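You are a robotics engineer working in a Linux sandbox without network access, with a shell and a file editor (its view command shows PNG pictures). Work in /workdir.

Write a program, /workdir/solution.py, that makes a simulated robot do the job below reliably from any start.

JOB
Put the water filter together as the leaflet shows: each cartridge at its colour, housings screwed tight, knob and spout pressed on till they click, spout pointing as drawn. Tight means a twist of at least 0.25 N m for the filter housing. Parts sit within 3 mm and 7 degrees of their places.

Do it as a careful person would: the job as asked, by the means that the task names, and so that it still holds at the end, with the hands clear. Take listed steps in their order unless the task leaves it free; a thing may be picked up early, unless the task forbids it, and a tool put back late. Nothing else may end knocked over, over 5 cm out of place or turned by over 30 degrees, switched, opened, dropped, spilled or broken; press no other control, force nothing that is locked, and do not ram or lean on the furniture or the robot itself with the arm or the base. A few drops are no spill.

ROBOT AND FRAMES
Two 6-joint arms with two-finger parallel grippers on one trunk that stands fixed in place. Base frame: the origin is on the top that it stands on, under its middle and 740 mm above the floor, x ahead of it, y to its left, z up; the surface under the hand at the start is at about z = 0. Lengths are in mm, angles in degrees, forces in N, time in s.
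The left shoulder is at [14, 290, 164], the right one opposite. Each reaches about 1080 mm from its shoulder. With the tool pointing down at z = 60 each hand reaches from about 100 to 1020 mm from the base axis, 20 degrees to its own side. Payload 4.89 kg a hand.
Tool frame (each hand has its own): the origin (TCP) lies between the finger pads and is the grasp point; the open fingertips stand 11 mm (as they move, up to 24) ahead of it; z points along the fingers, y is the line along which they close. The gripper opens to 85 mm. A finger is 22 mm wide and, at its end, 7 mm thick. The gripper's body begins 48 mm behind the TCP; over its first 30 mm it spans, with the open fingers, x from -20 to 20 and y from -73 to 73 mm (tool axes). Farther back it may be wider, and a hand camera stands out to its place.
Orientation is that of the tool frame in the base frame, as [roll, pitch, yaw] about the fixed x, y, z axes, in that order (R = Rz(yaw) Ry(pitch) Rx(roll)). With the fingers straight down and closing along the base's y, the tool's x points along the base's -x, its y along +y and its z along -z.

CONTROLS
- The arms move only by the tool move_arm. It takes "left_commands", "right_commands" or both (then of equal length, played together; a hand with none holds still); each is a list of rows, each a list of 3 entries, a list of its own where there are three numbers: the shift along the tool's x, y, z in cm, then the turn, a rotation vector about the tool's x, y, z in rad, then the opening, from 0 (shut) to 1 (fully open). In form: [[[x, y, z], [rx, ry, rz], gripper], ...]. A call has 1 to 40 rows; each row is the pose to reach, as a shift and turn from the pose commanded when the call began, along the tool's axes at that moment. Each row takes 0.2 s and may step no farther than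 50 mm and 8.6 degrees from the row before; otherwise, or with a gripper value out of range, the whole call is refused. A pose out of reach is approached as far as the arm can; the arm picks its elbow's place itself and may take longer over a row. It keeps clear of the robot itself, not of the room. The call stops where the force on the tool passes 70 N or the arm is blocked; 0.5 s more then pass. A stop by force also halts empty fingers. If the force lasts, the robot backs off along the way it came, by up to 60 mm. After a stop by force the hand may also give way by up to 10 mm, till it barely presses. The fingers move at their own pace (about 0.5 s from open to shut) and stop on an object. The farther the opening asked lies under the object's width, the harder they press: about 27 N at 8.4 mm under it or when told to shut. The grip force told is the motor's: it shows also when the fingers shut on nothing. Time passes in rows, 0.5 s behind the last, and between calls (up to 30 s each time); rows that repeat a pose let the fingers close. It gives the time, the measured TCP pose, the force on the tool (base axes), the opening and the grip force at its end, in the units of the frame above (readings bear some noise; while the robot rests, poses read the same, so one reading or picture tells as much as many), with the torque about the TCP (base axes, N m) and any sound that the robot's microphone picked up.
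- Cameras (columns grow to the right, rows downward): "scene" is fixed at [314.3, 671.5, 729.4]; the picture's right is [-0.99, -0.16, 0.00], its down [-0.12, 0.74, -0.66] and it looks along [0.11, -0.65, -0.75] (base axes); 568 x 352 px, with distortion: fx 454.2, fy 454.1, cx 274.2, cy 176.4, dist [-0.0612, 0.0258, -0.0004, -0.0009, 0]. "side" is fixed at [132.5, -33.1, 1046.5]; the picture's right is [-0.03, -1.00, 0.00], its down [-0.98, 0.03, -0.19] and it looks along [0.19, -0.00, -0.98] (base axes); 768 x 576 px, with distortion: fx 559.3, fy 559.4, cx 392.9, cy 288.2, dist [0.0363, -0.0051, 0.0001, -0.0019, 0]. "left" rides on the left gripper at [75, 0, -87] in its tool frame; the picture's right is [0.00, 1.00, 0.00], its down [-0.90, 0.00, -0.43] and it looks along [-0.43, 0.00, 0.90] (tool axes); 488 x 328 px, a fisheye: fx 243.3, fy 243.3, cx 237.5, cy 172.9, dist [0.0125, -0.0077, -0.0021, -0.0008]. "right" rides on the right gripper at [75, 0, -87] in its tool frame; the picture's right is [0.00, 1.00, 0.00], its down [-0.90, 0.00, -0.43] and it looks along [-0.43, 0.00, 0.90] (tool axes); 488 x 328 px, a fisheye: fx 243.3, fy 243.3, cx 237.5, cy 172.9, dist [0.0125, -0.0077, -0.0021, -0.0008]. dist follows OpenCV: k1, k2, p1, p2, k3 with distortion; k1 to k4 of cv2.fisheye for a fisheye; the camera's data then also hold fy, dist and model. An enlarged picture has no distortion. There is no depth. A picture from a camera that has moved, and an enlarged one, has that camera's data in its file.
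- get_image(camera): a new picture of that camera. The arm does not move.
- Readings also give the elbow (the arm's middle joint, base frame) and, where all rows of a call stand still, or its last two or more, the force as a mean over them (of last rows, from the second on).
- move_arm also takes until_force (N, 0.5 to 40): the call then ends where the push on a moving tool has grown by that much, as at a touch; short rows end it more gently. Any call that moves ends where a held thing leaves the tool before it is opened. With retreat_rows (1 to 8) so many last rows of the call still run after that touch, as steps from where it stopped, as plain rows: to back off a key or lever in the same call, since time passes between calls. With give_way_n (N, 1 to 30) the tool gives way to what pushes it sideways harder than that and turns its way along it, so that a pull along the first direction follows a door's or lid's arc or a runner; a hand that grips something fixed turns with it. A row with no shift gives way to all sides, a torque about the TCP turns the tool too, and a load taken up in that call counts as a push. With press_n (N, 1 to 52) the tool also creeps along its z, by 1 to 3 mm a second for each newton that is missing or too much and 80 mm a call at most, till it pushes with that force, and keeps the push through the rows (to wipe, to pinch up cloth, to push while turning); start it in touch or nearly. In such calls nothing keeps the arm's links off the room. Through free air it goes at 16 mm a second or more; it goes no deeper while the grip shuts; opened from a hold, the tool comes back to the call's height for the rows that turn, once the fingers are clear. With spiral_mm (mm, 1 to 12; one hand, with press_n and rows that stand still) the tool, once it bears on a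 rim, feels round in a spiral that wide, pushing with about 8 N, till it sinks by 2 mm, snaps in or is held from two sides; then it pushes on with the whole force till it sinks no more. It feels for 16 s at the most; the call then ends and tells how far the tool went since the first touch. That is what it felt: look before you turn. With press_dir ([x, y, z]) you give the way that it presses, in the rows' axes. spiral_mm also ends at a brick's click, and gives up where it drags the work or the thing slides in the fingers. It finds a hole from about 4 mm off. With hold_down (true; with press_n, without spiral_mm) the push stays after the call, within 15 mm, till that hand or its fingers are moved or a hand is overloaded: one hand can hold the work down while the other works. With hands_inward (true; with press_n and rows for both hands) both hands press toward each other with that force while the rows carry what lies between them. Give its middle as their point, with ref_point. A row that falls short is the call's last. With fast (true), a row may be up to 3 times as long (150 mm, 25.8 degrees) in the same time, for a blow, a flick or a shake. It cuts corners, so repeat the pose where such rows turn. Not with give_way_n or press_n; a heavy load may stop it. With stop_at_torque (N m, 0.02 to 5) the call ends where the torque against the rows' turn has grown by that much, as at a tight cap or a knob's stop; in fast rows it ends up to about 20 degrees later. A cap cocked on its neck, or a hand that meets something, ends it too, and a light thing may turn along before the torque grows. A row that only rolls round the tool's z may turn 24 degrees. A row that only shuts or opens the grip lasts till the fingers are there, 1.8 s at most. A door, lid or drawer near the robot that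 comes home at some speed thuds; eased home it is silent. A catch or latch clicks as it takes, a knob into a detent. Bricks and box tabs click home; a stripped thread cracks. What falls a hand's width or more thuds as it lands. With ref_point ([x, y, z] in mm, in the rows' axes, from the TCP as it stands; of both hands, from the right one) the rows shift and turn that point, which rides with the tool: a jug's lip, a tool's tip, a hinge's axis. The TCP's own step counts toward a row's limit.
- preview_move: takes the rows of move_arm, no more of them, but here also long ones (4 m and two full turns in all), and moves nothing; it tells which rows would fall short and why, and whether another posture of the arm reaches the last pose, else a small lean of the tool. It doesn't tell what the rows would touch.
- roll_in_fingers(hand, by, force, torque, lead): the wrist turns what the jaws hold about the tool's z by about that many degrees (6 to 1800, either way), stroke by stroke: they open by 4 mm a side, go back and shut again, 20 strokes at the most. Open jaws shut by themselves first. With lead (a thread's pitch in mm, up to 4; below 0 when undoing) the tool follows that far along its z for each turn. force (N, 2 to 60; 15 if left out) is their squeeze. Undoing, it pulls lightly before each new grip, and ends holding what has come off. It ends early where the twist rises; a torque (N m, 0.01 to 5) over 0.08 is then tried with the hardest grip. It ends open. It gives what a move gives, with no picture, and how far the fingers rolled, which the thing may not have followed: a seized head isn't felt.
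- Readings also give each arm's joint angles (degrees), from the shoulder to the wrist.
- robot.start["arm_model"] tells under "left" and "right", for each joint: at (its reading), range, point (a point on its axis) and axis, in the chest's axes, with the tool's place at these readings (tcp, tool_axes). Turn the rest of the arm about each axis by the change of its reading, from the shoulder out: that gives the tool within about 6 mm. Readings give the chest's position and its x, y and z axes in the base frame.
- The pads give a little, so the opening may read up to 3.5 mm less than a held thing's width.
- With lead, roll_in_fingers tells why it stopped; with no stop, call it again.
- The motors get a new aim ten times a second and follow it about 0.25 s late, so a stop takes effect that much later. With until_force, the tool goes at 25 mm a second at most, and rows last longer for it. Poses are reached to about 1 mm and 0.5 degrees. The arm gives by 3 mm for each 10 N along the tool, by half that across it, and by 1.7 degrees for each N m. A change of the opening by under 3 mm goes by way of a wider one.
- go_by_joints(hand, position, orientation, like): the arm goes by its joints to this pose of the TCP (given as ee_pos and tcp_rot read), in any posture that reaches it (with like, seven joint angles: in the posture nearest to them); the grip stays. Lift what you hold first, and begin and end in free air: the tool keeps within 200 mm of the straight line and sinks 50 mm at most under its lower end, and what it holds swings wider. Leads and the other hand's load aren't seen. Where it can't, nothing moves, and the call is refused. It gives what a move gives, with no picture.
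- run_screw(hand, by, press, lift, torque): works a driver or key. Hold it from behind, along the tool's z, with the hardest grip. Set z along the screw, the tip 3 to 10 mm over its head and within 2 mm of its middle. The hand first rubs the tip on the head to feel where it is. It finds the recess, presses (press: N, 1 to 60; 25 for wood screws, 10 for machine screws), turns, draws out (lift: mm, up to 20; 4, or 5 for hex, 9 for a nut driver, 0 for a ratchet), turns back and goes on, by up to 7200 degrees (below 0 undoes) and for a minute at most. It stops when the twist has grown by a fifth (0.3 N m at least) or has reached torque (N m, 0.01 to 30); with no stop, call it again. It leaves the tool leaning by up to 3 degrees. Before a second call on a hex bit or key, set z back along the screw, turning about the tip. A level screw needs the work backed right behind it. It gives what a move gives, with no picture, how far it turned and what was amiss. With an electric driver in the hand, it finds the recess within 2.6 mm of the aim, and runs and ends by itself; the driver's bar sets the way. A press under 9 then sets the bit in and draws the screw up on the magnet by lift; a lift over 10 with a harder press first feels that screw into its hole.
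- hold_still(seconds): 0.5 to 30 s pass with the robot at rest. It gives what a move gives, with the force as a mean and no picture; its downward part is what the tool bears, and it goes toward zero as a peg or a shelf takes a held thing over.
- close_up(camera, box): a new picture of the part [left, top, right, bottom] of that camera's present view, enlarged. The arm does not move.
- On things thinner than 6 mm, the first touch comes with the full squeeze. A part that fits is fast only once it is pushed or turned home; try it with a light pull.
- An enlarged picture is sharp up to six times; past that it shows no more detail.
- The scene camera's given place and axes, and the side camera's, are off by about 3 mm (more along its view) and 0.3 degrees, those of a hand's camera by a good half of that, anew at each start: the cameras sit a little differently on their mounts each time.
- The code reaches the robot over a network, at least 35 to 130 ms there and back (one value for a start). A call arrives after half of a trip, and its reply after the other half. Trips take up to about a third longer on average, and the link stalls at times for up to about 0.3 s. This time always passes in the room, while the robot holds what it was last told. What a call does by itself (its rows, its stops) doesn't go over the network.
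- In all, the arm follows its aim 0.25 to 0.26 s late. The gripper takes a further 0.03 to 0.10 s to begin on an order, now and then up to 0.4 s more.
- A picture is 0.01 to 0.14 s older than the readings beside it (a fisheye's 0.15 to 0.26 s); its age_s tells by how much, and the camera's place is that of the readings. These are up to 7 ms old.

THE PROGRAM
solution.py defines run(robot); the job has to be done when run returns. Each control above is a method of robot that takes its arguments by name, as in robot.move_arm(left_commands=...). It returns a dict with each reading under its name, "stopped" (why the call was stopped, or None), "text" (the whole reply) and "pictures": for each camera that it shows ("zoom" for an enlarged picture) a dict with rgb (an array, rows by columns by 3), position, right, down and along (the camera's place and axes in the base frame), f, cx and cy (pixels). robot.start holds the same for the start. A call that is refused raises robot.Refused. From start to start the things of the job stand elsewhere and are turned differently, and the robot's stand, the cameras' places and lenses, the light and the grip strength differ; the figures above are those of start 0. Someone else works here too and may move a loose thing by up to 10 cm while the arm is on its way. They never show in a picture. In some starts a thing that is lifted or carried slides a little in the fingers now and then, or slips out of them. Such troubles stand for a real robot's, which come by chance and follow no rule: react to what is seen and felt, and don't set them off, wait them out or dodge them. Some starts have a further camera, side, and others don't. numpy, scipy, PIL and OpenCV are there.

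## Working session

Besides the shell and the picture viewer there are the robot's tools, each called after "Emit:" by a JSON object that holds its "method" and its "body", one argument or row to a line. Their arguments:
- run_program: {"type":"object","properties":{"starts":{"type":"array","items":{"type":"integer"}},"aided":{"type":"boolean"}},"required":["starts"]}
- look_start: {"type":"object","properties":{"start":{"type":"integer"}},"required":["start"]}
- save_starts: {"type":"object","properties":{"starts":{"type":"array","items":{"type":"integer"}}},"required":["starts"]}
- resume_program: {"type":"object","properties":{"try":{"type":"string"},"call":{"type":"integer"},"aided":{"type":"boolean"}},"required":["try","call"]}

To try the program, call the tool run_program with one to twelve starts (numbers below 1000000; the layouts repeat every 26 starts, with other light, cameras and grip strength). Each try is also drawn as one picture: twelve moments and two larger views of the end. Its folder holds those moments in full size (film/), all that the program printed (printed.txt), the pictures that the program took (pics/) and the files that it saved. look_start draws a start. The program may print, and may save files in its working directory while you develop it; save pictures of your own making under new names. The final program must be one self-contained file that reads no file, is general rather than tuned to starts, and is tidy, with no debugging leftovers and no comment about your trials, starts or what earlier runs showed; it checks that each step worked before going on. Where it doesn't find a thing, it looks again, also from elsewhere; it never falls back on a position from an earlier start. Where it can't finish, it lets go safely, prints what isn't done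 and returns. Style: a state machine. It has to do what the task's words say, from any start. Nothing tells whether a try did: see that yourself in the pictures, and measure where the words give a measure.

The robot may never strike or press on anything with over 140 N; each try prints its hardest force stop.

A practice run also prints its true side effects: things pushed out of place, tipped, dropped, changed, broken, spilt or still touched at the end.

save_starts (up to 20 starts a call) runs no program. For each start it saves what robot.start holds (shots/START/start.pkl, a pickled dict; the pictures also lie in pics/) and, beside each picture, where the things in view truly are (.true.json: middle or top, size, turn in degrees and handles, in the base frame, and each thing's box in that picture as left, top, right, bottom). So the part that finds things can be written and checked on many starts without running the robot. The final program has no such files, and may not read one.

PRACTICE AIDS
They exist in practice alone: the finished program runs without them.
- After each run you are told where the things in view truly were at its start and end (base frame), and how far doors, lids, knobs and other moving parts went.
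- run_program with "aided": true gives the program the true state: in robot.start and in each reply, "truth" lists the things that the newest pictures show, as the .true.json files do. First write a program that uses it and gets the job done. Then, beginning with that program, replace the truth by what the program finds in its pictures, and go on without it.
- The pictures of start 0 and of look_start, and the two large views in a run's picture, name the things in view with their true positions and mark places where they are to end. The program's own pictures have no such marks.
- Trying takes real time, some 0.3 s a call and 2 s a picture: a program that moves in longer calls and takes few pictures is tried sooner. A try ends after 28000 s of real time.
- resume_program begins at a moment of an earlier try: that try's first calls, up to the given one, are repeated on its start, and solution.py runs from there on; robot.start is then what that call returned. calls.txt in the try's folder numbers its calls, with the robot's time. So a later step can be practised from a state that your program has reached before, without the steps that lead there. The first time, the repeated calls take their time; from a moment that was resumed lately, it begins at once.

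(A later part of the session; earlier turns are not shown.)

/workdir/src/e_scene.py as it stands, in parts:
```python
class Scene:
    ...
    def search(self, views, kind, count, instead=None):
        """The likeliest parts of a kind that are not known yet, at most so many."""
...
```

Emit:
{"method": "run_program", "body": {
  "starts": [53,54,56,58,59,62,67,70,73,75,60,63],
  "aided": true
}}

```text
start 53: the program ran to its end; ended at 1085 s after 459 calls; force stops 0; side effects: none; picture: runs/027_start53/film.png
truly, at the start (base frame, mm): filter seal middle [276.0, 183.0, 20.0], turned 70.0 degrees; sediment cartridge middle [459.0, 297.0, 45.0], turned -116.0 degrees; filter seal middle [250.0, 113.0, 20.0], turned 70.0 degrees; carbon cartridge middle [364.0, 296.0, 45.0], turned -101.0 degrees; filter seal middle [225.0, 42.0, 20.0], turned 70.0 degrees; mineral cartridge middle [426.0, 365.0, 45.0], turned -71.0 degrees; filter housing middle [204.0, -219.0, 59.0], turned 5.0 degrees; filter housing middle [326.0, -338.0, 59.0], turned 22.0 degrees; filter housing middle [290.0, -166.0, 59.0], turned -64.0 degrees; filter spout middle [495.0, -338.0, 101.0], turned -71.0 degrees; filter tap knob middle [166.0, -60.0, 12.0], turned -107.0 degrees; water filter leaflet middle [631.0, 15.0, 133.0], turned -83.0 degrees; spout holder middle [486.0, -310.0, 23.0], turned -96.0 degrees; water filter base middle [413.0, 30.0, 32.0], turned -90.0 degrees; tall plate hoop middle [506.0, -580.0, 64.0], turned -90.0 degrees; tall plate hoop middle [464.0, -580.0, 64.0], turned -90.0 degrees
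truly, at the end (base frame, mm): filter seal middle [403.0, -21.0, 33.0], turned 11.0 degrees; sediment cartridge middle [404.0, 148.0, 92.0], turned -175.0 degrees; filter seal middle [403.0, 149.0, 33.0], turned 26.0 degrees; carbon cartridge middle [404.0, 63.0, 92.0], turned -101.0 degrees; filter seal middle [403.0, 63.0, 33.0], turned 171.0 degrees; mineral cartridge middle [404.0, -22.0, 92.0], turned -85.0 degrees; filter housing middle [403.0, -22.0, 93.0], turned -56.0 degrees; filter housing middle [403.0, 63.0, 93.0], turned 45.0 degrees; filter housing middle [403.0, 148.0, 93.0], turned -73.0 degrees; filter spout middle [369.0, -261.0, 9.0], turned -30.0 degrees; filter tap knob middle [375.0, -110.0, 47.0], turned -78.0 degrees
plan schkP
DROP spout [ 448. -190.   74.]
carry: dropped on purpose
grasp: the spout slipped out of the fingers
insert: the spout does not find its seat
insert: the spout does not find its seat
insert: the spout does not find its seat
Not done: the spout at (138, 24) on the base.
t 1085.3 real 2202 calls 459

start 54: the program ran to its end; ended at 792 s after 369 calls; force stops 0; side effects: none; picture: runs/027_start54/film.png
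truly, at the start (base frame, mm): filter seal middle [272.0, 210.0, 20.0], turned 61.0 degrees; sediment cartridge middle [435.0, 365.0, 45.0], turned -126.0 degrees; filter seal middle [235.0, 144.0, 20.0], turned 61.0 degrees; carbon cartridge middle [584.0, 423.0, 45.0], turned -154.0 degrees; filter seal middle [198.0, 79.0, 20.0], turned 61.0 degrees; mineral cartridge middle [293.0, 376.0, 45.0], turned 126.0 degrees; filter housing middle [247.0, -111.0, 59.0], turned 94.0 degrees; filter housing middle [367.0, -249.0, 59.0], turned 120.0 degrees; filter housing middle [375.0, -149.0, 59.0], turned 125.0 degrees; filter spout middle [549.0, -219.0, 101.0], turned -39.0 degrees; filter tap knob middle [306.0, -11.0, 12.0], turned 164.0 degrees; spout holder middle [526.0, -201.0, 23.0], turned -64.0 degrees; water filter leaflet middle [638.0, 146.0, 133.0], turned -90.0 degrees; water filter base middle [413.0, 130.0, 32.0], turned -90.0 degrees; tall plate hoop middle [506.0, -480.0, 64.0], turned -90.0 degrees; tall plate hoop middle [464.0, -480.0, 64.0], turned -90.0 degrees
truly, at the end (base frame, mm): filter seal middle [403.0, 79.0, 33.0], turned 16.0 degrees; sediment cartridge middle [404.0, 248.0, 92.0], turned -141.0 degrees; filter seal middle [403.0, 164.0, 33.0], turned 14.0 degrees; carbon cartridge middle [403.0, 163.0, 92.0], turned -152.0 degrees; filter seal middle [403.0, 248.0, 33.0], turned 16.0 degrees; mineral cartridge middle [403.0, 79.0, 92.0], turned 125.0 degrees; filter housing middle [404.0, 248.0, 93.0], turned 87.0 degrees; filter housing middle [403.0, 163.0, 93.0], turned 78.0 degrees; filter housing middle [403.0, 78.0, 93.0], turned 80.0 degrees; filter spout middle [426.0, -37.0, 114.0], turned -91.0 degrees; filter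 tap knob middle [375.0, -9.0, 47.0], turned -166.0 degrees
plan schkP
DROP spout [ 536. -232.   71.]
carry: dropped on purpose
inspect: the spout is not where it seemed to be
The water filter is assembled.
t 791.7 real 1678 calls 369

start 56: the program ran to its end; ended at 988 s after 463 calls; force stops 1, the hardest at 70 N; side effects: none; picture: runs/027_start56/film.png
truly, at the start (base frame, mm): filter seal middle [275.0, 312.0, 20.0], turned 90.0 degrees; sediment cartridge middle [450.0, 488.0, 45.0], turned 30.0 degrees; filter seal middle [275.0, 237.0, 20.0], turned 90.0 degrees; carbon cartridge middle [506.0, 386.0, 45.0], turned 169.0 degrees; filter seal middle [275.0, 162.0, 20.0], turned 90.0 degrees; mineral cartridge middle [440.0, 398.0, 45.0], turned 166.0 degrees; filter housing middle [203.0, -86.0, 59.0], turned -62.0 degrees; filter housing middle [296.0, -131.0, 59.0], turned 110.0 degrees; filter housing middle [383.0, -73.0, 59.0], turned -173.0 degrees; filter spout middle [581.0, -111.0, 101.0], turned -87.0 degrees; filter tap knob middle [265.0, 10.0, 12.0], turned 170.0 degrees; spout holder middle [580.0, -82.0, 23.0], turned -112.0 degrees; water filter leaflet middle [663.0, 230.0, 133.0], turned -90.0 degrees; water filter base middle [413.0, 180.0, 32.0], turned -90.0 degrees; tall plate hoop middle [506.0, -430.0, 64.0], turned -90.0 degrees
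truly, at the end (base frame, mm): filter seal middle [427.0, 126.0, 33.0], turned 22.0 degrees; sediment cartridge middle [407.0, 295.0, 92.0], turned 38.0 degrees; filter seal middle [417.0, 212.0, 33.0], turned 170.0 degrees; carbon cartridge middle [417.0, 211.0, 92.0], turned 175.0 degrees; filter seal middle [406.0, 295.0, 33.0], turned 172.0 degrees; mineral cartridge middle [427.0, 127.0, 92.0], turned 175.0 degrees; filter housing middle [406.0, 295.0, 93.0], turned -6.0 degrees; filter housing middle [426.0, 126.0, 93.0], turned -119.0 degrees; filter housing middle [416.0, 211.0, 93.0], turned -146.0 degrees; filter spout middle [464.0, 15.0, 114.0], turned -83.0 degrees; filter tap knob middle [409.0, 36.0, 47.0], turned -153.0 degrees
plan schkP
DROP spout [479.  -5.  82.]
carry: dropped on purpose
shove: the left arm did not get to its goal: stopped in row 18 (left hand): the force on the tool passed its limit at 70 N (the readings are from after the stop); the commanded pose is now the measured one
The water filter is assembled.
t 987.9 real 2061 calls 463

start 58: the program ran to its end; ended at 994 s after 454 calls; force stops 0; side effects: none; picture: runs/027_start58/film.png
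truly, at the start (base frame, mm): filter seal middle [139.0, 208.0, 20.0], turned 96.0 degrees; sediment cartridge middle [192.0, 506.0, 45.0], turned -105.0 degrees; filter seal middle [147.0, 133.0, 20.0], turned 96.0 degrees; carbon cartridge middle [351.0, 408.0, 45.0], turned -99.0 degrees; filter seal middle [155.0, 58.0, 20.0], turned 96.0 degrees; mineral cartridge middle [139.0, 315.0, 45.0], turned -156.0 degrees; filter housing middle [112.0, -161.0, 59.0], turned -129.0 degrees; filter housing middle [209.0, -284.0, 59.0], turned -155.0 degrees; filter housing middle [266.0, -188.0, 59.0], turned 162.0 degrees; filter spout middle [386.0, -210.0, 101.0], turned -87.0 degrees; filter tap knob middle [170.0, -21.0, 12.0], turned -61.0 degrees; water filter leaflet middle [560.0, 40.0, 133.0], turned -93.0 degrees; spout holder middle [385.0, -181.0, 23.0], turned -112.0 degrees; tall plate hoop middle [406.0, -530.0, 64.0], turned -90.0 degrees; tall plate hoop middle [364.0, -530.0, 64.0], turned -90.0 degrees; tall plate hoop middle [322.0, -530.0, 64.0], turned -90.0 degrees
truly, at the end (base frame, mm): filter seal middle [303.0, 28.0, 33.0], turned 11.0 degrees; sediment cartridge middle [304.0, 199.0, 92.0], turned -60.0 degrees; filter seal middle [303.0, 114.0, 33.0], turned 169.0 degrees; carbon cartridge middle [303.0, 114.0, 92.0], turned -101.0 degrees; filter seal middle [304.0, 199.0, 33.0], turned -173.0 degrees; mineral cartridge middle [303.0, 28.0, 92.0], turned 100.0 degrees; filter housing middle [303.0, 114.0, 93.0], turned -172.0 degrees; filter housing middle [302.0, 29.0, 93.0], turned -42.0 degrees; filter housing middle [304.0, 199.0, 93.0], turned 152.0 degrees; filter spout middle [326.0, -87.0, 114.0], turned -90.0 degrees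; filter tap knob middle [274.0, -59.0, 47.0], turned -91.0 degrees
plan schkP
DROP spout [319. -97.  77.]
carry: dropped on purpose
aim: the spout is not where it was seen
aim: the spout is not where it was seen
shove: no hand can reach the spout
inspect: the spout is not where it seemed to be
The water filter is assembled.
t 994.4 real 2004 calls 454

start 59: the program ran to its end; ended at 847 s after 404 calls; force stops 0; side effects: none; picture: runs/027_start59/film.png
truly, at the start (base frame, mm): filter seal middle [259.0, 277.0, 20.0], turned 94.0 degrees; sediment cartridge middle [339.0, 529.0, 45.0], turned 56.0 degrees; filter seal middle [264.0, 203.0, 20.0], turned 94.0 degrees; carbon cartridge middle [499.0, 406.0, 45.0], turned -95.0 degrees; filter seal middle [268.0, 128.0, 20.0], turned 94.0 degrees; mineral cartridge middle [297.0, 401.0, 45.0], turned 172.0 degrees; filter housing middle [281.0, -13.0, 59.0], turned -94.0 degrees; filter housing middle [305.0, -150.0, 59.0], turned 136.0 degrees; filter housing middle [409.0, -55.0, 59.0], turned 91.0 degrees; filter spout middle [522.0, -175.0, 101.0], turned -87.0 degrees; filter tap knob middle [269.0, 51.0, 12.0], turned 118.0 degrees; spout holder middle [520.0, -146.0, 23.0], turned -112.0 degrees; water filter leaflet middle [630.0, 152.0, 133.0], turned -85.0 degrees; water filter base middle [413.0, 180.0, 32.0], turned -90.0 degrees; tall plate hoop middle [506.0, -430.0, 64.0], turned -90.0 degrees; tall plate hoop middle [464.0, -430.0, 64.0], turned -90.0 degrees
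truly, at the end (base frame, mm): filter seal middle [400.0, 130.0, 33.0], turned 18.0 degrees; sediment cartridge middle [402.0, 300.0, 92.0], turned 56.0 degrees; filter seal middle [402.0, 215.0, 33.0], turned 153.0 degrees; carbon cartridge middle [402.0, 214.0, 92.0], turned -96.0 degrees; filter seal middle [402.0, 301.0, 33.0], turned 167.0 degrees; mineral cartridge middle [401.0, 129.0, 92.0], turned 157.0 degrees; filter housing middle [402.0, 300.0, 93.0], turned -58.0 degrees; filter housing middle [401.0, 130.0, 93.0], turned 98.0 degrees; filter housing middle [401.0, 215.0, 93.0], turned 106.0 degrees; filter spout middle [424.0, 14.0, 114.0], turned -91.0 degrees; filter tap knob middle [373.0, 42.0, 47.0], turned 88.0 degrees
plan schkP
DROP spout [458.  31.  78.]
carry: dropped on purpose
inspect: the spout is not where it seemed to be
The water filter is assembled.
t 846.5 real 1773 calls 404

start 62: the program ran to its end; ended at 996 s after 432 calls; force stops 0; side effects: none; picture: runs/027_start62/film.png
truly, at the start (base frame, mm): filter seal middle [223.0, 73.0, 20.0], turned 107.0 degrees; sediment cartridge middle [419.0, 291.0, 45.0], turned 78.0 degrees; filter seal middle [244.0, 2.0, 20.0], turned 107.0 degrees; carbon cartridge middle [512.0, 155.0, 45.0], turned -149.0 degrees; filter seal middle [266.0, -70.0, 20.0], turned 107.0 degrees; mineral cartridge middle [284.0, 223.0, 45.0], turned -140.0 degrees; filter housing middle [277.0, -325.0, 59.0], turned 88.0 degrees; filter housing middle [414.0, -326.0, 59.0], turned 33.0 degrees; filter housing middle [365.0, -204.0, 59.0], turned 70.0 degrees; filter spout middle [520.0, -342.0, 101.0], turned -93.0 degrees; filter tap knob middle [276.0, -211.0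, 12.0], turned 77.0 degrees; water filter leaflet middle [657.0, 49.0, 133.0], turned -88.0 degrees; tall plate hoop middle [464.0, -580.0, 64.0], turned -90.0 degrees; tall plate hoop middle [422.0, -580.0, 64.0], turned -90.0 degrees; tall plate hoop middle [506.0, -580.0, 64.0], turned -90.0 degrees; low plate hoop middle [378.0, -580.0, 46.0], turned -90.0 degrees
truly, at the end (base frame, mm): filter seal middle [403.0, 150.0, 33.0], turned 168.0 degrees; sediment cartridge middle [404.0, 151.0, 92.0], turned 60.0 degrees; filter seal middle [403.0, 66.0, 33.0], turned 168.0 degrees; carbon cartridge middle [404.0, 66.0, 92.0], turned -149.0 degrees; filter seal middle [404.0, -19.0, 33.0], turned 168.0 degrees; mineral cartridge middle [404.0, -19.0, 92.0], turned -140.0 degrees; filter housing middle [404.0, -20.0, 93.0], turned 45.0 degrees; filter housing middle [404.0, 65.0, 93.0], turned 56.0 degrees; filter housing middle [403.0, 150.0, 93.0], turned 63.0 degrees; filter spout middle [356.0, -316.0, 9.0], turned -89.0 degrees; filter tap knob middle [377.0, -108.0, 47.0], turned 107.0 degrees
plan schkP
DROP spout [ 487. -185.   74.]
carry: dropped on purpose
aim: the spout is not where it was seen
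align: the spout is not to be made out in the fingers
align: the spout is not to be made out in the fingers
align: the spout is not to be made out in the fingers
Not done: the spout at (138, 24) on the base.
t 996.2 real 2046 calls 432

start 67: the program ran to its end; ended at 889 s after 394 calls; force stops 0; side effects: none; picture: runs/027_start67/film.png
truly, at the start (base frame, mm): filter seal middle [158.0, 151.0, 20.0], turned 83.0 degrees; sediment cartridge middle [307.0, 507.0, 45.0], turned -122.0 degrees; filter seal middle [149.0, 77.0, 20.0], turned 83.0 degrees; carbon cartridge middle [401.0, 351.0, 45.0], turned 36.0 degrees; filter seal middle [140.0, 2.0, 20.0], turned 83.0 degrees; mineral cartridge middle [224.0, 413.0, 45.0], turned -103.0 degrees; filter housing middle [208.0, -211.0, 59.0], turned -96.0 degrees; filter housing middle [322.0, -278.0, 59.0], turned -31.0 degrees; filter housing middle [347.0, -125.0, 59.0], turned 136.0 degrees; filter spout middle [508.0, -210.0, 101.0], turned -88.0 degrees; filter tap knob middle [221.0, -133.0, 12.0], turned 64.0 degrees; water filter leaflet middle [557.0, 180.0, 133.0], turned -91.0 degrees; spout holder middle [507.0, -181.0, 23.0], turned -113.0 degrees; water filter base middle [313.0, 130.0, 32.0], turned -90.0 degrees; tall plate hoop middle [406.0, -480.0, 64.0], turned -90.0 degrees; tall plate hoop middle [364.0, -480.0, 64.0], turned -90.0 degrees
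truly, at the end (base frame, mm): filter seal middle [264.0, 209.0, 33.0], turned 143.0 degrees; sediment cartridge middle [284.0, 291.0, 92.0], turned -138.0 degrees; filter seal middle [283.0, 291.0, 33.0], turned 143.0 degrees; carbon cartridge middle [262.0, 209.0, 92.0], turned 20.0 degrees; filter seal middle [241.0, 127.0, 33.0], turned 9.0 degrees; mineral cartridge middle [241.0, 126.0, 92.0], turned -160.0 degrees; filter housing middle [241.0, 127.0, 93.0], turned -92.0 degrees; filter housing middle [284.0, 291.0, 93.0], turned 29.0 degrees; filter housing middle [263.0, 209.0, 93.0], turned 145.0 degrees; filter spout middle [235.0, 9.0, 114.0], turned -105.0 degrees; filter tap knob middle [192.0, 49.0, 47.0], turned 49.0 degrees
plan schkP
DROP spout [ 467. -111.   71.]
carry: dropped on purpose
aim: the spout is not where it was seen
The water filter is assembled.
t 888.6 real 1926 calls 394

start 70: the program ran to its end; ended at 1175 s after 487 calls; force stops 1, the hardest at 77 N; side effects: none; picture: runs/027_start70/film.png
truly, at the start (base frame, mm): filter seal middle [210.0, 159.0, 20.0], turned 102.0 degrees; sediment cartridge middle [286.0, 337.0, 45.0], turned 21.0 degrees; filter seal middle [226.0, 86.0, 20.0], turned 102.0 degrees; carbon cartridge middle [436.0, 324.0, 45.0], turned -54.0 degrees; filter seal middle [241.0, 12.0, 20.0], turned 102.0 degrees; mineral cartridge middle [192.0, 363.0, 45.0], turned -47.0 degrees; filter housing middle [153.0, -172.0, 59.0], turned 42.0 degrees; filter housing middle [334.0, -280.0, 59.0], turned 167.0 degrees; filter housing middle [312.0, -180.0, 59.0], turned 55.0 degrees; filter spout middle [445.0, -268.0, 101.0], turned -60.0 degrees; filter tap knob middle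 [74.0, 24.0, 12.0], turned -71.0 degrees; water filter leaflet middle [615.0, 19.0, 133.0], turned -92.0 degrees; spout holder middle [431.0, -242.0, 23.0], turned -85.0 degrees; tall plate hoop middle [456.0, -530.0, 64.0], turned -90.0 degrees; water filter base middle [363.0, 80.0, 32.0], turned -90.0 degrees; tall plate hoop middle [414.0, -530.0, 64.0], turned -90.0 degrees
truly, at the end (base frame, mm): filter seal middle [306.0, 72.0, 33.0], turned 158.0 degrees; sediment cartridge middle [317.0, 241.0, 92.0], turned 15.0 degrees; filter seal middle [317.0, 241.0, 33.0], turned 157.0 degrees; carbon cartridge middle [311.0, 157.0, 92.0], turned -61.0 degrees; filter seal middle [312.0, 155.0, 33.0], turned 173.0 degrees; mineral cartridge middle [305.0, 72.0, 92.0], turned -173.0 degrees; filter housing middle [306.0, 71.0, 93.0], turned 62.0 degrees; filter housing middle [312.0, 156.0, 93.0], turned 120.0 degrees; filter housing middle [317.0, 241.0, 93.0], turned 37.0 degrees; filter spout middle [298.0, -30.0, 115.0], turned -155.0 degrees; filter tap knob middle [271.0, -15.0, 47.0], turned 75.0 degrees
plan schkP
shove: no hand can reach the knob
inspect: the knob is not where it seemed to be
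inspect: the knob is not where it seemed to be
carry: there is no way to take the knob along
DROP spout [ 366. -110.   77.]
carry: dropped on purpose
inspect: the right arm did not get to its goal: stopped in row 13 (right hand): the force on the tool passed its limit at 77 N (the readings are from after the stop); the commanded pose is now the measured one
shove: no hand can reach the spout
shove: no hand can reach the spout
shove: no hand can reach the spout
shove: no hand can reach the spout
Not done: the spout at (138, 24) on the base.
t 1175.4 real 2504 calls 487

start 73: the program ran to its end; ended at 1120 s after 457 calls; force stops 0; side effects: none; picture: runs/027_start73/film.png
truly, at the start (base frame, mm): filter seal middle [180.0, 241.0, 20.0], turned 81.0 degrees; sediment cartridge middle [232.0, 433.0, 45.0], turned 13.0 degrees; filter seal middle [169.0, 167.0, 20.0], turned 81.0 degrees; carbon cartridge middle [431.0, 393.0, 45.0], turned 137.0 degrees; filter seal middle [157.0, 92.0, 20.0], turned 81.0 degrees; mineral cartridge middle [369.0, 311.0, 45.0], turned -32.0 degrees; filter housing middle [111.0, -162.0, 59.0], turned 49.0 degrees; filter housing middle [304.0, -267.0, 59.0], turned 78.0 degrees; filter housing middle [315.0, -161.0, 59.0], turned 77.0 degrees; filter spout middle [477.0, -215.0, 101.0], turned -68.0 degrees; filter tap knob middle [78.0, 59.0, 12.0], turned -43.0 degrees; water filter leaflet middle [537.0, 103.0, 133.0], turned -85.0 degrees; spout holder middle [466.0, -188.0, 23.0], turned -93.0 degrees; water filter base middle [313.0, 80.0, 32.0], turned -90.0 degrees; seal board middle [169.0, 167.0, 9.0], turned -99.0 degrees
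truly, at the end (base frame, mm): filter seal middle [302.0, 30.0, 33.0], turned 14.0 degrees; sediment cartridge middle [303.0, 200.0, 92.0], turned -33.0 degrees; filter seal middle [303.0, 115.0, 33.0], turned 147.0 degrees; carbon cartridge middle [304.0, 115.0, 92.0], turned 142.0 degrees; filter seal middle [304.0, 199.0, 33.0], turned 21.0 degrees; mineral cartridge middle [303.0, 30.0, 92.0], turned -32.0 degrees; filter housing middle [303.0, 200.0, 93.0], turned 97.0 degrees; filter housing middle [302.0, 30.0, 93.0], turned 36.0 degrees; filter housing middle [303.0, 115.0, 93.0], turned 36.0 degrees; filter spout middle [385.0, 396.0, 9.0], turned -29.0 degrees; filter tap knob middle [274.0, -58.0, 47.0], turned 91.0 degrees
plan schkP
DROP spout [ 447. -112.   76.]
carry: dropped on purpose
insert: the spout does not find its seat
insert: the spout does not find its seat
insert: the spout does not find its seat
Not done: the spout at (138, 24) on the base.
t 1119.5 real 2292 calls 457

start 75: the program ran to its end; ended at 1039 s after 462 calls; force stops 0; side effects: none; picture: runs/027_start75/film.png
truly, at the start (base frame, mm): filter seal middle [238.0, 219.0, 20.0], turned 71.0 degrees; sediment cartridge middle [282.0, 321.0, 45.0], turned -89.0 degrees; filter seal middle [213.0, 148.0, 20.0], turned 71.0 degrees; carbon cartridge middle [457.0, 325.0, 45.0], turned 60.0 degrees; filter seal middle [189.0, 77.0, 20.0], turned 71.0 degrees; mineral cartridge middle [370.0, 313.0, 45.0], turned -87.0 degrees; filter housing middle [240.0, -159.0, 59.0], turned -158.0 degrees; filter housing middle [236.0, -293.0, 59.0], turned -16.0 degrees; filter housing middle [374.0, -154.0, 59.0], turned -90.0 degrees; filter spout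 middle [549.0, -250.0, 101.0], turned -70.0 degrees; filter tap knob middle [136.0, -30.0, 12.0], turned -100.0 degrees; spout holder middle [540.0, -223.0, 23.0], turned -95.0 degrees; water filter leaflet middle [616.0, 101.0, 133.0], turned -89.0 degrees; water filter base middle [363.0, 80.0, 32.0], turned -90.0 degrees; tall plate hoop middle [456.0, -530.0, 64.0], turned -90.0 degrees; tall plate hoop middle [414.0, -530.0, 64.0], turned -90.0 degrees
truly, at the end (base frame, mm): filter seal middle [354.0, 28.0, 33.0], turned 33.0 degrees; sediment cartridge middle [354.0, 198.0, 92.0], turned -90.0 degrees; filter seal middle [354.0, 113.0, 33.0], turned 161.0 degrees; carbon cartridge middle [354.0, 113.0, 92.0], turned 59.0 degrees; filter seal middle [353.0, 198.0, 33.0], turned 11.0 degrees; mineral cartridge middle [354.0, 28.0, 92.0], turned -102.0 degrees; filter housing middle [354.0, 198.0, 93.0], turned -167.0 degrees; filter housing middle [354.0, 28.0, 93.0], turned -38.0 degrees; filter housing middle [354.0, 113.0, 93.0], turned -66.0 degrees; filter spout middle [377.0, -88.0, 114.0], turned -91.0 degrees; filter tap knob middle [326.0, -60.0, 47.0], turned 154.0 degrees
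plan schkP
DROP spout [ 424. -114.   73.]
carry: dropped on purpose
shove: no hand can reach the spout
aim: the spout is not where it was seen
aim: the spout is not where it was seen
The water filter is assembled.
t 1039.2 real 2116 calls 462

start 60: the program ran to its end; ended at 820 s after 381 calls; force stops 0; side effects: none; picture: runs/027_start60/film.png
truly, at the start (base frame, mm): filter seal middle [258.0, 195.0, 20.0], turned 73.0 degrees; sediment cartridge middle [477.0, 363.0, 45.0], turned -105.0 degrees; filter seal middle [237.0, 123.0, 20.0], turned 73.0 degrees; carbon cartridge middle [522.0, 202.0, 45.0], turned 154.0 degrees; filter seal middle [215.0, 51.0, 20.0], turned 73.0 degrees; mineral cartridge middle [307.0, 357.0, 45.0], turned 30.0 degrees; filter housing middle [131.0, -65.0, 59.0], turned 70.0 degrees; filter housing middle [431.0, -293.0, 59.0], turned -35.0 degrees; filter housing middle [386.0, -106.0, 59.0], turned 121.0 degrees; filter spout middle [574.0, -204.0, 101.0], turned -73.0 degrees; filter tap knob middle [230.0, -39.0, 12.0], turned 59.0 degrees; spout holder middle [565.0, -177.0, 23.0], turned -98.0 degrees; water filter leaflet middle [666.0, 119.0, 133.0], turned -91.0 degrees; tall plate hoop middle [506.0, -480.0, 64.0], turned -90.0 degrees; tall plate hoop middle [464.0, -480.0, 64.0], turned -90.0 degrees; tall plate hoop middle [422.0, -480.0, 64.0], turned -90.0 degrees
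truly, at the end (base frame, mm): filter seal middle [405.0, 81.0, 33.0], turned 14.0 degrees; sediment cartridge middle [405.0, 251.0, 92.0], turned -120.0 degrees; filter seal middle [404.0, 250.0, 33.0], turned 0.0 degrees; carbon cartridge middle [404.0, 166.0, 92.0], turned 154.0 degrees; filter seal middle [405.0, 165.0, 33.0], turned 164.0 degrees; mineral cartridge middle [404.0, 80.0, 92.0], turned 30.0 degrees; filter housing middle [404.0, 250.0, 93.0], turned 119.0 degrees; filter housing middle [404.0, 80.0, 93.0], turned -78.0 degrees; filter housing middle [404.0, 165.0, 93.0], turned 157.0 degrees; filter spout middle [428.0, -35.0, 114.0], turned -91.0 degrees; filter tap knob middle [376.0, -8.0, 47.0], turned 44.0 degrees
plan schkP
DROP spout [426. -36.  77.]
carry: dropped on purpose
inspect: the spout is not where it seemed to be
The water filter is assembled.
t 819.9 real 1725 calls 381

start 63: the program ran to its end; ended at 887 s after 378 calls; force stops 4, the hardest at 103 N; side effects: none; picture: runs/027_start63/film.png
truly, at the start (base frame, mm): filter seal middle [242.0, 171.0, 20.0], turned 87.0 degrees; sediment cartridge middle [264.0, 372.0, 45.0], turned 95.0 degrees; filter seal middle [238.0, 96.0, 20.0], turned 87.0 degrees; carbon cartridge middle [476.0, 298.0, 45.0], turned -81.0 degrees; filter seal middle [234.0, 21.0, 20.0], turned 87.0 degrees; mineral cartridge middle [248.0, 300.0, 45.0], turned -45.0 degrees; filter housing middle [282.0, -129.0, 59.0], turned 170.0 degrees; filter housing middle [361.0, -337.0, 59.0], turned 94.0 degrees; filter housing middle [402.0, -134.0, 59.0], turned 178.0 degrees; filter spout middle [591.0, -243.0, 101.0], turned -73.0 degrees; filter tap knob middle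 [256.0, -55.0, 12.0], turned 75.0 degrees; spout holder middle [583.0, -215.0, 23.0], turned -98.0 degrees; water filter leaflet middle [637.0, 71.0, 133.0], turned -91.0 degrees; tall plate hoop middle [506.0, -530.0, 64.0], turned -90.0 degrees; tall plate hoop middle [464.0, -530.0, 64.0], turned -90.0 degrees; water filter base middle [413.0, 80.0, 32.0], turned -90.0 degrees
truly, at the end (base frame, mm): filter seal middle [365.0, 89.0, 33.0], turned 155.0 degrees; sediment cartridge middle [385.0, 257.0, 92.0], turned 0.0 degrees; filter seal middle [385.0, 256.0, 33.0], turned 171.0 degrees; carbon cartridge middle [375.0, 173.0, 92.0], turned -91.0 degrees; filter seal middle [375.0, 172.0, 33.0], turned 154.0 degrees; mineral cartridge middle [364.0, 88.0, 92.0], turned -98.0 degrees; filter housing middle [385.0, 257.0, 93.0], turned 156.0 degrees; filter housing middle [375.0, 173.0, 93.0], turned 111.0 degrees; filter housing middle [364.0, 88.0, 93.0], turned 105.0 degrees; filter spout middle [349.0, -3.0, 115.0], turned -178.0 degrees; filter tap knob middle [325.0, 4.0, 47.0], turned 38.0 degrees
plan schkP
DROP spout [ 604. -217.   68.]
carry: dropped on purpose
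insert: the spout does not find its seat
inspect: the right arm did not get to its goal: stopped in row 14 (right hand): the force on the tool passed its limit at 71 N (the readings are from after the stop); the commanded pose is now the measured one
inspect: the right arm did not get to its goal: stopped in row 12 (right hand): the force on the tool passed its limit at 103 N (the readings are from after the stop); the commanded pose is now the measured one
inspect: the right arm did not get to its goal: stopped in row 12 (right hand): the force on the tool passed its limit at 89 N (the readings are from after the stop); the commanded pose is now the measured one
inspect: the right arm did not get to its goal: stopped in row 12 (right hand): the force on the tool passed its limit at 102 N (the readings are from after the stop); the commanded pose is now the measured one
Not done: the spout at (138, 24) on the base.
t 886.5 real 1817 calls 378
```

```bash
cd /workdir && cat > dev/af.py <<'E'
import sys,re
run,pat=sys.argv[1],sys.argv[2]; n=int(sys.argv[3]); w=int(sys.argv[4]) if len(sys.argv)>4 else 170; k=int(sys.argv[5]) if len(sys.argv)>5 else 1
L=[l.rstrip() for l in open(f'/workdir/runs/{run}/log.txt')]
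idx=[i for i,l in enumerate(L) if re.search(pat,l)]; i=idx[k-1 if k>0 else k]
seg=L[i:i+n] if n>0 else L[max(i+n,0):i+1]
for l in seg:
    if ' look ' in l and not l.startswith('!'): continue
    l=re.sub(r' real=\d+','',l); l=re.sub(r' +',' ',l)
    print(l[:w])
E
python3 dev/af.py 027_start63 'passed its limit' -48 190; echo; python3 dev/af.py 027_start70 'passed its limit' -32 190
```

```text
INSERT [10 spout sb1] t=695 #293
 #294 l1 [422.2, -73.9, 173.6] [-178.4, 63.4, -103.9] F [0.0, 0.3, -0.8] Mz -0.01 gap 9.9
 #295 l21 {'until_force': 3} [421.4, -74.5, 162.6] [-177.4, 63.5, -103.0] F [-0.1, -0.1, -0.5] Mz 0.02 gap 9.9 stopped in row 7 (left hand): touch
 #296 l8 {'press_n': 15, 'spiral_mm': 4} [421.0, -74.3, 161.8] [-177.9, 63.5, -103.0] F [-0.2, -0.1, 6.4] Mz -0.01 gap 9.9 the left tool went since the first touch: [-0.3, 0.2, -0.9]
!!! insert Setback the spout does not find its seat
RECOVER [10 spout sb2] t=737 #296
 #298 l6 [420.8, -73.6, 219.1] [-177.7, 63.7, -102.8] F [1.1, 0.3, 0.0] Mz -0.04 gap 9.9
CARRY [10 spout sb2] t=739 #298
 #300 l4 [425.4, -76.6, 180.6] [-177.6, 63.3, -90.6] F [-0.2, 0.6, -0.5] Mz -0.01 gap 9.9
ALIGN [10 spout sb2] t=740 #300
 fit v67 spout HELD sup 0.73 ev 106 at [427.8 -61.6 75.2] moved [-0.3 0.3 -0.6] turned 1.3 err [ 1.5 4.4 -2.7] tilt 1.5/3 (1)
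INSERT [10 spout sb2] t=740 #302
 #303 l1 [424.0, -77.7, 173.8] [-177.1, 64.6, -90.3] F [0.9, 0.7, -1.1] Mz 0.04 gap 9.9
 #304 l22 {'until_force': 3} [425.1, -77.2, 161.6] [-177.2, 64.6, -90.3] F [-0.8, -0.4, 1.0] Mz 0.01 gap 9.9 stopped in row 8 (left hand): touch
 #305 l8 {'press_n': 15, 'spiral_mm': 4} [425.2, -73.9, 134.6] [-176.4, 66.1, -89.9] F [2.2, 0.0, 0.6] Mz 0.02 gap 9.9 the left tool went since the first touch: [0.1, 3.2, -26.6] | heard: sn
SET_DOWN [10 spout sb2] t=754 #305
 #306 l17 {'until_force': 3} [425.3, -73.9, 134.6] [-176.6, 66.1, -90.1] F [1.1, -0.2, -0.5] Mz 0.01 gap 9.9 stopped in row 2 (left hand): touch
 #307 l1 [424.0, -73.8, 134.9] [-175.4, 66.0, -89.0] F [0.8, -0.1, 0.0] Mz 0.04 gap 27.4
 #309 l6 [420.4, -128.9, 159.6] [-175.4, 66.0, -89.0] F [0.7, 0.2, 0.5] Mz -0.01 gap 27.4
CHOOSE [10 spout sb2.5] t=758 #309
TRACE [10 spout sb2.5] t=758 #309
 #311 l20 [541.3, -185.7, 246.4] [-179.9, 0.3, 149.9] F [-0.1, -0.4, -0.3] Mz 0.01 gap 85.3
 fit v69 spout sup 0.00 ev 0 at [ 583.8 -209.8 19.2] moved [-1. 2.1 -0.8] turned 121.8 err [ 169.5 -123.7 -13.7] tilt 0.2/0 yaw 122 (1)
 fit v70 spout sup 0.41 ev 0 at [ 626.2 -138.4 14.1] moved [5.2 0.9 3.7] turned 16.7 err [ 305.3 -107.9 -98.4] tilt 94.3/0 yaw -93 (5)
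 #316 l6 [654.6, -135.4, 245.1] [-179.9, 0.1, -179.9] F [0.4, -0.1, 0.1] Mz 0.03 gap 85.3
 fit v72 spout sup 0.41 ev 0 at [ 941.5 -160.2 16.4] moved [-3.2 0.9 6. ] turned 18.5 err [ 457.9 -115.3 -98.8] tilt 96.5/0 yaw -98 (5)
 #320 l20 [107.6, 179.8, 619.3] [179.8, 0.1, 135.3] F [0.7, -0.7, 0.5] Mz -0.01 gap 85.3
 #322 r12 [259.8, -158.4, 246.2] [179.8, -0.2, -149.8] F [-0.4, -0.7, 0.4] Mz 0.0 gap 85.1
 fit v74 spout sup 0.51 ev 0 at [262.7 115.4 10.1] moved [-40.7 2.4 -0.3] turned 45.3 err [-159.1 100.1 -77.2] tilt 84.2/0 yaw 174 (5)
 #326 r10 [363.1, -284.0, 246.3] [180.0, -0.2, 150.0] F [-0.3, 0.9, 0.3] Mz 0.0 gap 85.1
 fit v76 spout sup 0.35 ev 0 at [ 351.5 -459.2 14.8] moved [-18.7 5.6 4.4] turned 37.8 err [ 32.7 -421. -89.1] tilt 94.6/0 yaw -89 (5)
 #330 r7 [556.3, -307.9, 242.7] [180.0, 0.0, 180.0] F [-0.6, 0.1, 0.5] Mz 0.02 gap 85.1
 fit v78 spout sup 0.39 ev 0 at [ 772.6 -338.6 20.9] moved [ 8.6 -7.2 10.5] turned 47.3 err [ 354.1 -193.8 -76.1] tilt 92.1/0 yaw 177 (5)
CHOOSE [10 spout sb2.5] t=807 #332
INSPECT [10 spout sb2.5] t=807 #332
 #334 r15 [283.1, 0.7, 150.8] [-177.3, 22.0, -124.6] F [0.4, 0.8, -0.3] Mz 0.01 gap 85.1 stops so far: 1, the hardest at 71 N | stopped in row 14 (right hand): the force on the tool passed i

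CHOOSE [10 spout sb1.75] t=935 #413
TRACE [10 spout sb1.75] t=935 #413
 #415 l24 [404.1, -201.1, 244.8] [-179.6, -0.2, 120.0] F [0.0, -0.4, 0.8] Mz 0.07 gap 85.7 heard: pop
 fit v99 spout sup 0.10 ev 0 at [ 429.9 -246. 21.5] moved [ 0.5 -1.6 1.5] turned 144.4 err [ 65.9 -154. -13.5] tilt 2.1/0 yaw 144 (1)
 fit v100 spout sup 0.42 ev 0 at [508. -24.2 13.3] moved [-1.7 6.9 2.9] turned 19.5 err [187. -32.8 -99.7] tilt 82.7/0 yaw -8 (5)
 #420 l14 [459.5, -4.2, 245.8] [-179.9, -0.1, -150.1] F [0.2, -0.5, 0.0] Mz -0.01 gap 85.7
 fit v102 spout sup 0.43 ev 0 at [397.7 -64.3 15. ] moved [-1.6 27.1 4.6] turned 35.1 err [ 41. 93.9 -91. ] tilt 94.6/0 yaw 173 (5)
 #424 l7 [309.2, 31.2, 251.5] [179.9, -20.1, -119.9] F [-0.5, -1.0, 0.9] Mz -0.01 gap 85.7
 fit v104 spout sup 0.40 ev 0 at [248.1 128.7 60.6] moved [49. 9.2 50.2] turned 136.3 err [-94. 124. -85.2] tilt 98.5/0 yaw -176 (5)
 #428 l16 [113.5, 181.5, 623.8] [179.8, -0.1, 134.9] F [-0.1, -0.1, -1.1] Mz -0.01 gap 85.7
 #430 r22 [193.3, -161.0, 274.4] [177.6, -18.8, 68.3] F [0.7, 0.2, -0.1] Mz -0.01 gap 85.2
 #431 r3 [194.8, -163.1, 251.7] [-179.8, -19.9, 59.9] F [-0.5, 0.8, -0.9] Mz 0.03 gap 85.2
 fit v106 spout sup 0.49 ev 0 at [249.2 113. 5. ] moved [-5.9 33.2 -5.4] turned 45.2 err [-98.7 110.9 -74.2] tilt 77.4/0 yaw 177 (5)
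 #435 r14 [257.7, -299.7, 242.5] [179.9, 0.0, 149.9] F [0.0, -0.2, -0.9] Mz 0.01 gap 85.2
 fit v108 spout sup 0.39 ev 0 at [ 473.8 -465.1 3.1] moved [-1.9 12.6 -7.3] turned 49.6 err [ 67.9 -358.5 -69. ] tilt 73.1/0 yaw 62 (5)
 #439 r7 [450.5, -325.5, 246.3] [179.9, -0.2, 180.0] F [-0.1, 0.6, 0.4] Mz -0.01 gap 85.2
 fit v110 spout sup 0.29 ev 0 at [ 430.5 -456.7 21.9] moved [-14.3 11.3 11.5] turned 43.2 err [ 9.3 -405.1 -89. ] tilt 100.1/0 yaw -97 (5)
CHOOSE [10 spout sb1.75] t=994 #441
INSPECT [10 spout sb1.75] t=994 #441
 #443 r13 [277.2, 5.0, 151.2] [-173.9, 19.9, -121.2] F [7.4, -2.9, 0.1] Mz 0.04 gap 85.2 stops so far: 1, the hardest at 77 N | stopped in row 13 (right hand): the force on the tool passed i
```

```bash
cd /workdir && python3 dev/af.py 027_start70 '#415 ' -14 170; echo; python3 dev/af.py 027_start56 'shove Setback' -26 200; echo; grep -n "scene base" runs/027_start67/log.txt | cut -c1-60; grep -n "fit .* base" runs/027_start67/log.txt | awk '{print $1,$3,$6,$10,$11,$12,$13,$14,$15,$16,$17}' | tail -8
```

```text
 fit v97 spout HELD sup 0.73 ev 93 at [376.6 -60.3 75.1] moved [ 0. 0. -0.] turned 0.1 err [ 0.2 3.8 -1.8] tilt 0.2/1 (1)
INSERT [10 spout sb1.25] t=918 #405
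 #406 l1 [374.7, -86.4, 144.8] [-179.3, 72.2, -89.7] F [-0.6, -0.4, 0.2] Mz 0.0 gap 10.1
 #407 l22 {'until_force': 3} [374.3, -87.0, 133.5] [-179.2, 72.2, -89.5] F [-0.2, 0.0, 1.0] Mz -0.02 gap 10.1 stopped in row 8 (left hand): touch
 #408 l8 {'press_n': 15, 'spiral_mm': 4} [376.9, -83.6, 106.0] [-179.9, 74.0, -89.4] F [-2.4, 1.2, 1.3] Mz 0.05 gap 10.1 the left tool went since the first touch: [2.5, 3
SET_DOWN [10 spout sb1.25] t=931 #408
 #409 l18 {'until_force': 3} [376.9, -83.6, 106.1] [-179.7, 74.0, -89.2] F [0.0, 0.1, 0.5] Mz 0.06 gap 10.1 stopped in row 2 (left hand): touch
 #410 l1 [376.9, -83.6, 106.0] [-179.7, 74.0, -89.2] F [0.2, 0.7, -0.4] Mz -0.02 gap 27.7
 #411 preview left hand would fall short: row 1 (row 1: joint 3 at its end (1 is at the shoulder); short by 6.0 mm and 0.0 degrees; no clear posture reaches the last pose
 #413 l6 [378.1, -83.1, 166.7] [-179.7, 73.9, -89.2] F [0.0, 0.4, 0.2] Mz 0.03 gap 27.7
CHOOSE [10 spout sb1.75] t=935 #413
TRACE [10 spout sb1.75] t=935 #413
 #415 l24 [404.1, -201.1, 244.8] [-179.6, -0.2, 120.0] F [0.0, -0.4, 0.8] Mz 0.07 gap 85.7 heard: pop

 fit v97 spout sup 0.41 ev 0 at [783.7 143.9 7.7] moved [ -8.7 -17.5 -2.7] turned 45.5 err [318.8 50.2 -77.8] tilt 83.3/0 yaw 170 (5)
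 #390 r10 [605.4, 104.7, 245.4] [180.0, -0.3, -90.1] F [-0.6, -0.3, 0.2] Mz -0.02 gap 84.9
 fit v99 spout sup 0.38 ev 0 at [481. 29. 47.6] moved [23. 11.2 37.2] turned 135.4 err [ 44.9 97.1 -74.1] tilt 108.6/0 yaw 28 (5)
 #394 r18 [315.6, -26.2, 250.5] [180.0, -20.2, 149.9] F [-0.4, 0.4, 0.4] Mz -0.05 gap 84.9
 fit v101 spout sup 0.46 ev 0 at [300.8 266.8 28.2] moved [ 1. 33.7 17.8] turned 20.4 err [-165.5 168.4 -83.6] tilt 82.4/0 yaw -178 (5)
 #398 r6 [361.7, -166.5, 245.8] [179.9, 0.1, 150.1] F [-0.7, 1.1, -0.3] Mz -0.01 gap 84.9
 fit v103 spout sup 0.35 ev 0 at [ 474.1 -361.3 10.6] moved [-3.8 3.4 0.2] turned 134.6 err [ -46.7 -358.6 -83.7] tilt 89.9/0 yaw 90 (5)
 #402 r7 [554.4, -191.0, 244.7] [-179.9, -0.1, 179.9] F [1.0, 0.0, -0.3] Mz -0.01 gap 84.9
 fit v105 spout sup 0.20 ev 0 at [ 517.5 -359.1 11.6] moved [ 2.9 -5.9 1.2] turned 46.6 err [ -3.3 -354.5 -84.4] tilt 91.4/0 yaw 90 (5)
CHOOSE [10 spout sb3.5] t=891 #404
INSPECT [10 spout sb3.5] t=891 #404
 parts [460. 58. 26.] tilt 73 axis -85
CHOOSE [10 spout sb3.5] t=891 #404
SHOVE [10 spout sb3.5] t=891 #404
 #406 r17 [111.9, -179.3, 621.9] [-179.9, 0.0, -135.2] F [-1.0, 0.8, -0.7] Mz 0.02 gap 84.9
 #408 l18 [440.3, 6.3, 168.0] [179.9, 1.0, 177.4] F [-5.2, -1.1, 1.3] Mz 0.04 gap 0.1 stops so far: 1, the hardest at 70 N | stopped in row 18 (left hand): the force on the tool passed its limit at 70
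!!! shove Setback the left arm did not get to its goal: stopped in row 18 (left hand): the force on the tool passed its limit at 70 N (the readings are from after the stop); the commanded pose is now 

10:     scene base [305. 131.   0.]; leaflet [462. 180.   0.
381:     scene base [304. 129.   0.]; leaflet [462. 180.   0
513:     scene base [254. 175.   0.]; leaflet [461. 178.   0
334: v44 0.70 [304.2 128.9 0. ] moved [ 0.4 -0.1
338: v45 0.70 [304. 129. 0.] moved [-0.1 0.1 0. ]
350: v46 0.87 [304. 129.2 0. ] moved [-0.1 0.1 0.
386: v51 0.92 [304.1 129.5 0. ] moved [0.4 0.2 0.
518: v90 0.91 [254.2 175.4 0. ] moved [0.2 0.5 0.
542: v94 0.89 [253.6 175. 0. ] moved [-0.5 -0.4 0.
547: v96 0.95 [254.7 174.4 0. ] moved [ 1.1 -0.6
557: v98 0.95 [253.5 175.2 0. ] moved [-1.3 0.9 0.
```

```bash
cd /workdir && python3 dev/af.py 027_start53 'slipped' -8 170;  python3 dev/af.py 027_start53 'does not find' -14 190; echo; python3 dev/af.py 027_start73 'does not find' -14 190;  python3 dev/af.py 027_start73 'does not find' -10 190 2; echo; python3 dev/af.py 027_start62 'made out' -16 190
```

```text
 fit v80 spout holder sup 0.44 ev 33 at [ 486.4 -314.5 0. ] moved [-2.4 0.9 0. ] turned 0.1 err [-1.6 -0.5 0. ] tilt 0.0/0 (2)
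 fit v81 spout sup 0.49 ev 0 at [ 518.9 -192.1 27.9] moved [ 5.4 2.3 10.9] turned 5.9 err [3.8 2.5 8.3] tilt 101.9/93 yaw -143 (1)
GRASP [10 spout sb1.5] t=774 #350
 #351 r1 [564.3, -257.7, 78.9] [177.5, -41.6, 125.8] F [0.1, 0.3, 0.4] Mz 0.01 gap 28.5
 #352 r10 {'until_force': 4} [564.0, -257.5, 31.1] [177.5, -41.6, 125.9] F [-0.2, 0.3, -0.3] Mz -0.03 gap 28.5
 #353 r1 [564.1, -257.5, 31.2] [177.5, -41.6, 125.9] F [0.2, 0.0, -0.2] Mz -0.01 gap 10.1
 #354 r4 [563.7, -258.2, 79.7] [177.4, -41.5, 125.9] F [-0.2, 0.2, -0.3] Mz 0.01 gap 0.1
!!! grasp Setback the spout slipped out of the fingers
 fit v94 spout HELD sup 0.63 ev 72 at [ 433.4 -110.1 72.2] moved [-1. -0.5 5.9] turned 0.5 err [ 4.4 -0.2 -3.7] tilt 0.3/2 (1)
 #395 r1 [404.6, -109.9, 187.4] [-179.9, 60.0, 180.0] F [-0.8, -0.1, -0.1] Mz -0.02 gap 10.3
 fit v96 spout HELD sup 0.68 ev 78 at [ 428.4 -110.3 74. ] moved [-0.1 -0.2 1.3] turned 0.7 err [ 6.1 -0.1 -3.7] tilt 0.9/2 (1)
 #398 r1 [402.6, -109.4, 187.1] [179.3, 60.5, 179.3] F [-0.4, 0.1, 0.2] Mz 0.01 gap 10.3
 fit v98 spout HELD sup 0.64 ev 79 at [ 428. -109.5 73.5] moved [ 0.1 -0.3 0.5] turned 0.8 err [ 6.3 -0.4 -4.3] tilt 0.7/1 (1)
INSERT [10 spout sb2.5] t=874 #400
 #401 r1 [400.4, -110.4, 181.6] [178.4, 61.1, 178.5] F [-0.6, 0.9, 0.1] Mz -0.02 gap 10.3
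 #402 r21 {'until_force': 3} [400.1, -110.5, 168.1] [178.4, 61.1, 178.5] F [-0.4, -0.1, -0.2] Mz -0.04 gap 10.3 stopped in row 9 (right hand): touch
 #403 r8 {'press_n': 15, 'spiral_mm': 4} [400.7, -110.6, 166.0] [178.2, 61.7, 178.5] F [-0.2, -0.9, 8.6] Mz 0.0 gap 10.3 the right tool went since the first touch: [0.9, -0.1, -2.0]
!!! insert Setback the spout does not find its seat

 #407 l24 [356.2, -130.4, 161.5] [135.8, 24.5, -179.3] F [0.2, 0.0, -0.9] Mz -0.03 gap 10.3
 #408 l11 [320.3, -78.9, 165.2] [-179.8, 59.9, -105.0] F [-0.2, -0.4, -0.3] Mz -0.01 gap 10.3
ALIGN [10 spout sb3.0] t=941 #408
 fit v102 spout HELD sup 0.62 ev 102 at [327.7 -54. 73.9] moved [-2.8 -0.3 4.9] turned 2.8 err [-0.9 -3.8 -3.4] tilt 2.8/1 (1)
 #411 l1 [320.8, -79.7, 166.7] [179.8, 57.3, -105.4] F [0.2, 0.5, 0.5] Mz 0.02 gap 10.3
 fit v104 spout HELD sup 0.71 ev 105 at [327.1 -59.4 74.5] moved [ 0.2 -0.6 -0.1] turned 1.0 err [-2. -4.3 -3.3] tilt 0.5/2 (1)
INSERT [10 spout sb3.0] t=961 #413
 #414 l1 [320.5, -79.8, 162.2] [178.9, 57.4, -106.2] F [0.4, -0.4, -0.9] Mz 0.0 gap 10.3
 #415 l22 {'until_force': 3} [319.8, -79.0, 148.9] [178.9, 57.5, -106.2] F [-0.2, 0.1, 0.0] Mz -0.01 gap 10.3 stopped in row 9 (left hand): touch
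 #416 l8 {'press_n': 15, 'spiral_mm': 4} [320.3, -82.3, 146.3] [178.5, 57.6, -105.6] F [-0.3, 1.1, 6.4] Mz -0.01 gap 10.3 the left tool went since the first touch: [0.5, -3.2, -2.3]
!!! insert Setback the spout does not find its seat
 fit v106 spout HELD sup 0.71 ev 95 at [326.5 -58.1 76.9] moved [-3.5 0.9 -0.3] turned 2.8 err [ -6.6 -12.7 -2.6] tilt 2.6/0 (1)
 #423 l1 [316.9, -75.8, 164.5] [179.6, 54.8, -119.3] F [0.7, -0.4, -1.0] Mz -0.05 gap 10.3
 fit v108 spout HELD sup 0.69 ev 89 at [326.4 -59.2 73.9] moved [ 0.1 -0.6 0.4] turned 0.7 err [ -6.2 -11.8 -2.9] tilt 0.6/2 (1)
INSERT [10 spout sb4.0] t=1005 #425
 #426 l1 [315.0, -77.0, 158.5] [178.9, 55.3, -119.8] F [-0.6, 0.1, 0.1] Mz 0.0 gap 10.3
 #427 l21 {'until_force': 3} [315.3, -75.7, 146.9] [179.0, 55.2, -119.8] F [-0.7, -0.1, 0.1] Mz -0.01 gap 10.3 stopped in row 8 (left hand): touch
 #428 l8 {'press_n': 15, 'spiral_mm': 4} [313.2, -79.1, 144.9] [179.8, 55.3, -118.8] F [0.6, -0.5, 6.5] Mz -0.02 gap 10.3 the left tool went since the first touch: [-2.3, -3.3, -2.3]
!!! insert Setback the spout does not find its seat

GRASP [10 spout sb2.25] t=828 #369
 #370 r1 [540.8, -255.5, 77.8] [-154.4, -11.7, 112.6] F [-0.5, 0.6, 0.8] Mz 0.02 gap 27.9
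 #371 r10 {'until_force': 4} [542.3, -256.5, 34.5] [-154.4, -11.6, 112.6] F [-0.1, -0.1, 0.0] Mz 0.0 gap 27.9 stopped in row 10 (right hand): touch
 #372 r1 [542.2, -256.7, 36.3] [-154.5, -11.6, 112.6] F [0.7, -0.3, -0.2] Mz 0.03 gap 27.9
 #373 r1 [542.3, -257.3, 37.7] [-154.3, -11.5, 112.5] F [-0.4, -0.9, 5.0] Mz -0.04 gap 10.2
 #374 r4 [542.4, -255.3, 85.0] [-154.5, -11.6, 112.6] F [0.7, 0.1, -0.1] Mz -0.03 gap 10.2
CARRY [10 spout sb2.25] t=837 #374
 #376 r24 [400.0, -108.7, 149.3] [179.2, 75.1, 179.2] F [-0.7, -0.1, -0.5] Mz 0.03 gap 10.2
ALIGN [10 spout sb2.25] t=843 #376
 fit v87 spout HELD sup 0.46 ev 87 at [ 450.3 -108.8 65.9] moved [ 4.1 -0.4 24.3] turned 14.6 err [ 5.9 -2.4 -5.9] tilt 14.4/8 (1)
 #379 r2 [400.8, -108.2, 168.1] [179.3, 60.6, 179.0] F [0.3, 0.3, -1.0] Mz 0.01 gap 10.2
 fit v89 spout HELD sup 0.39 ev 64 at [ 428. -108.7 74.9] moved [ 0.2 -0.4 -0.2] turned 1.0 err [ 4.9 -2.1 -7.1] tilt 0.9/6 (1)
!!! align Setback the spout is not to be made out in the fingers
```

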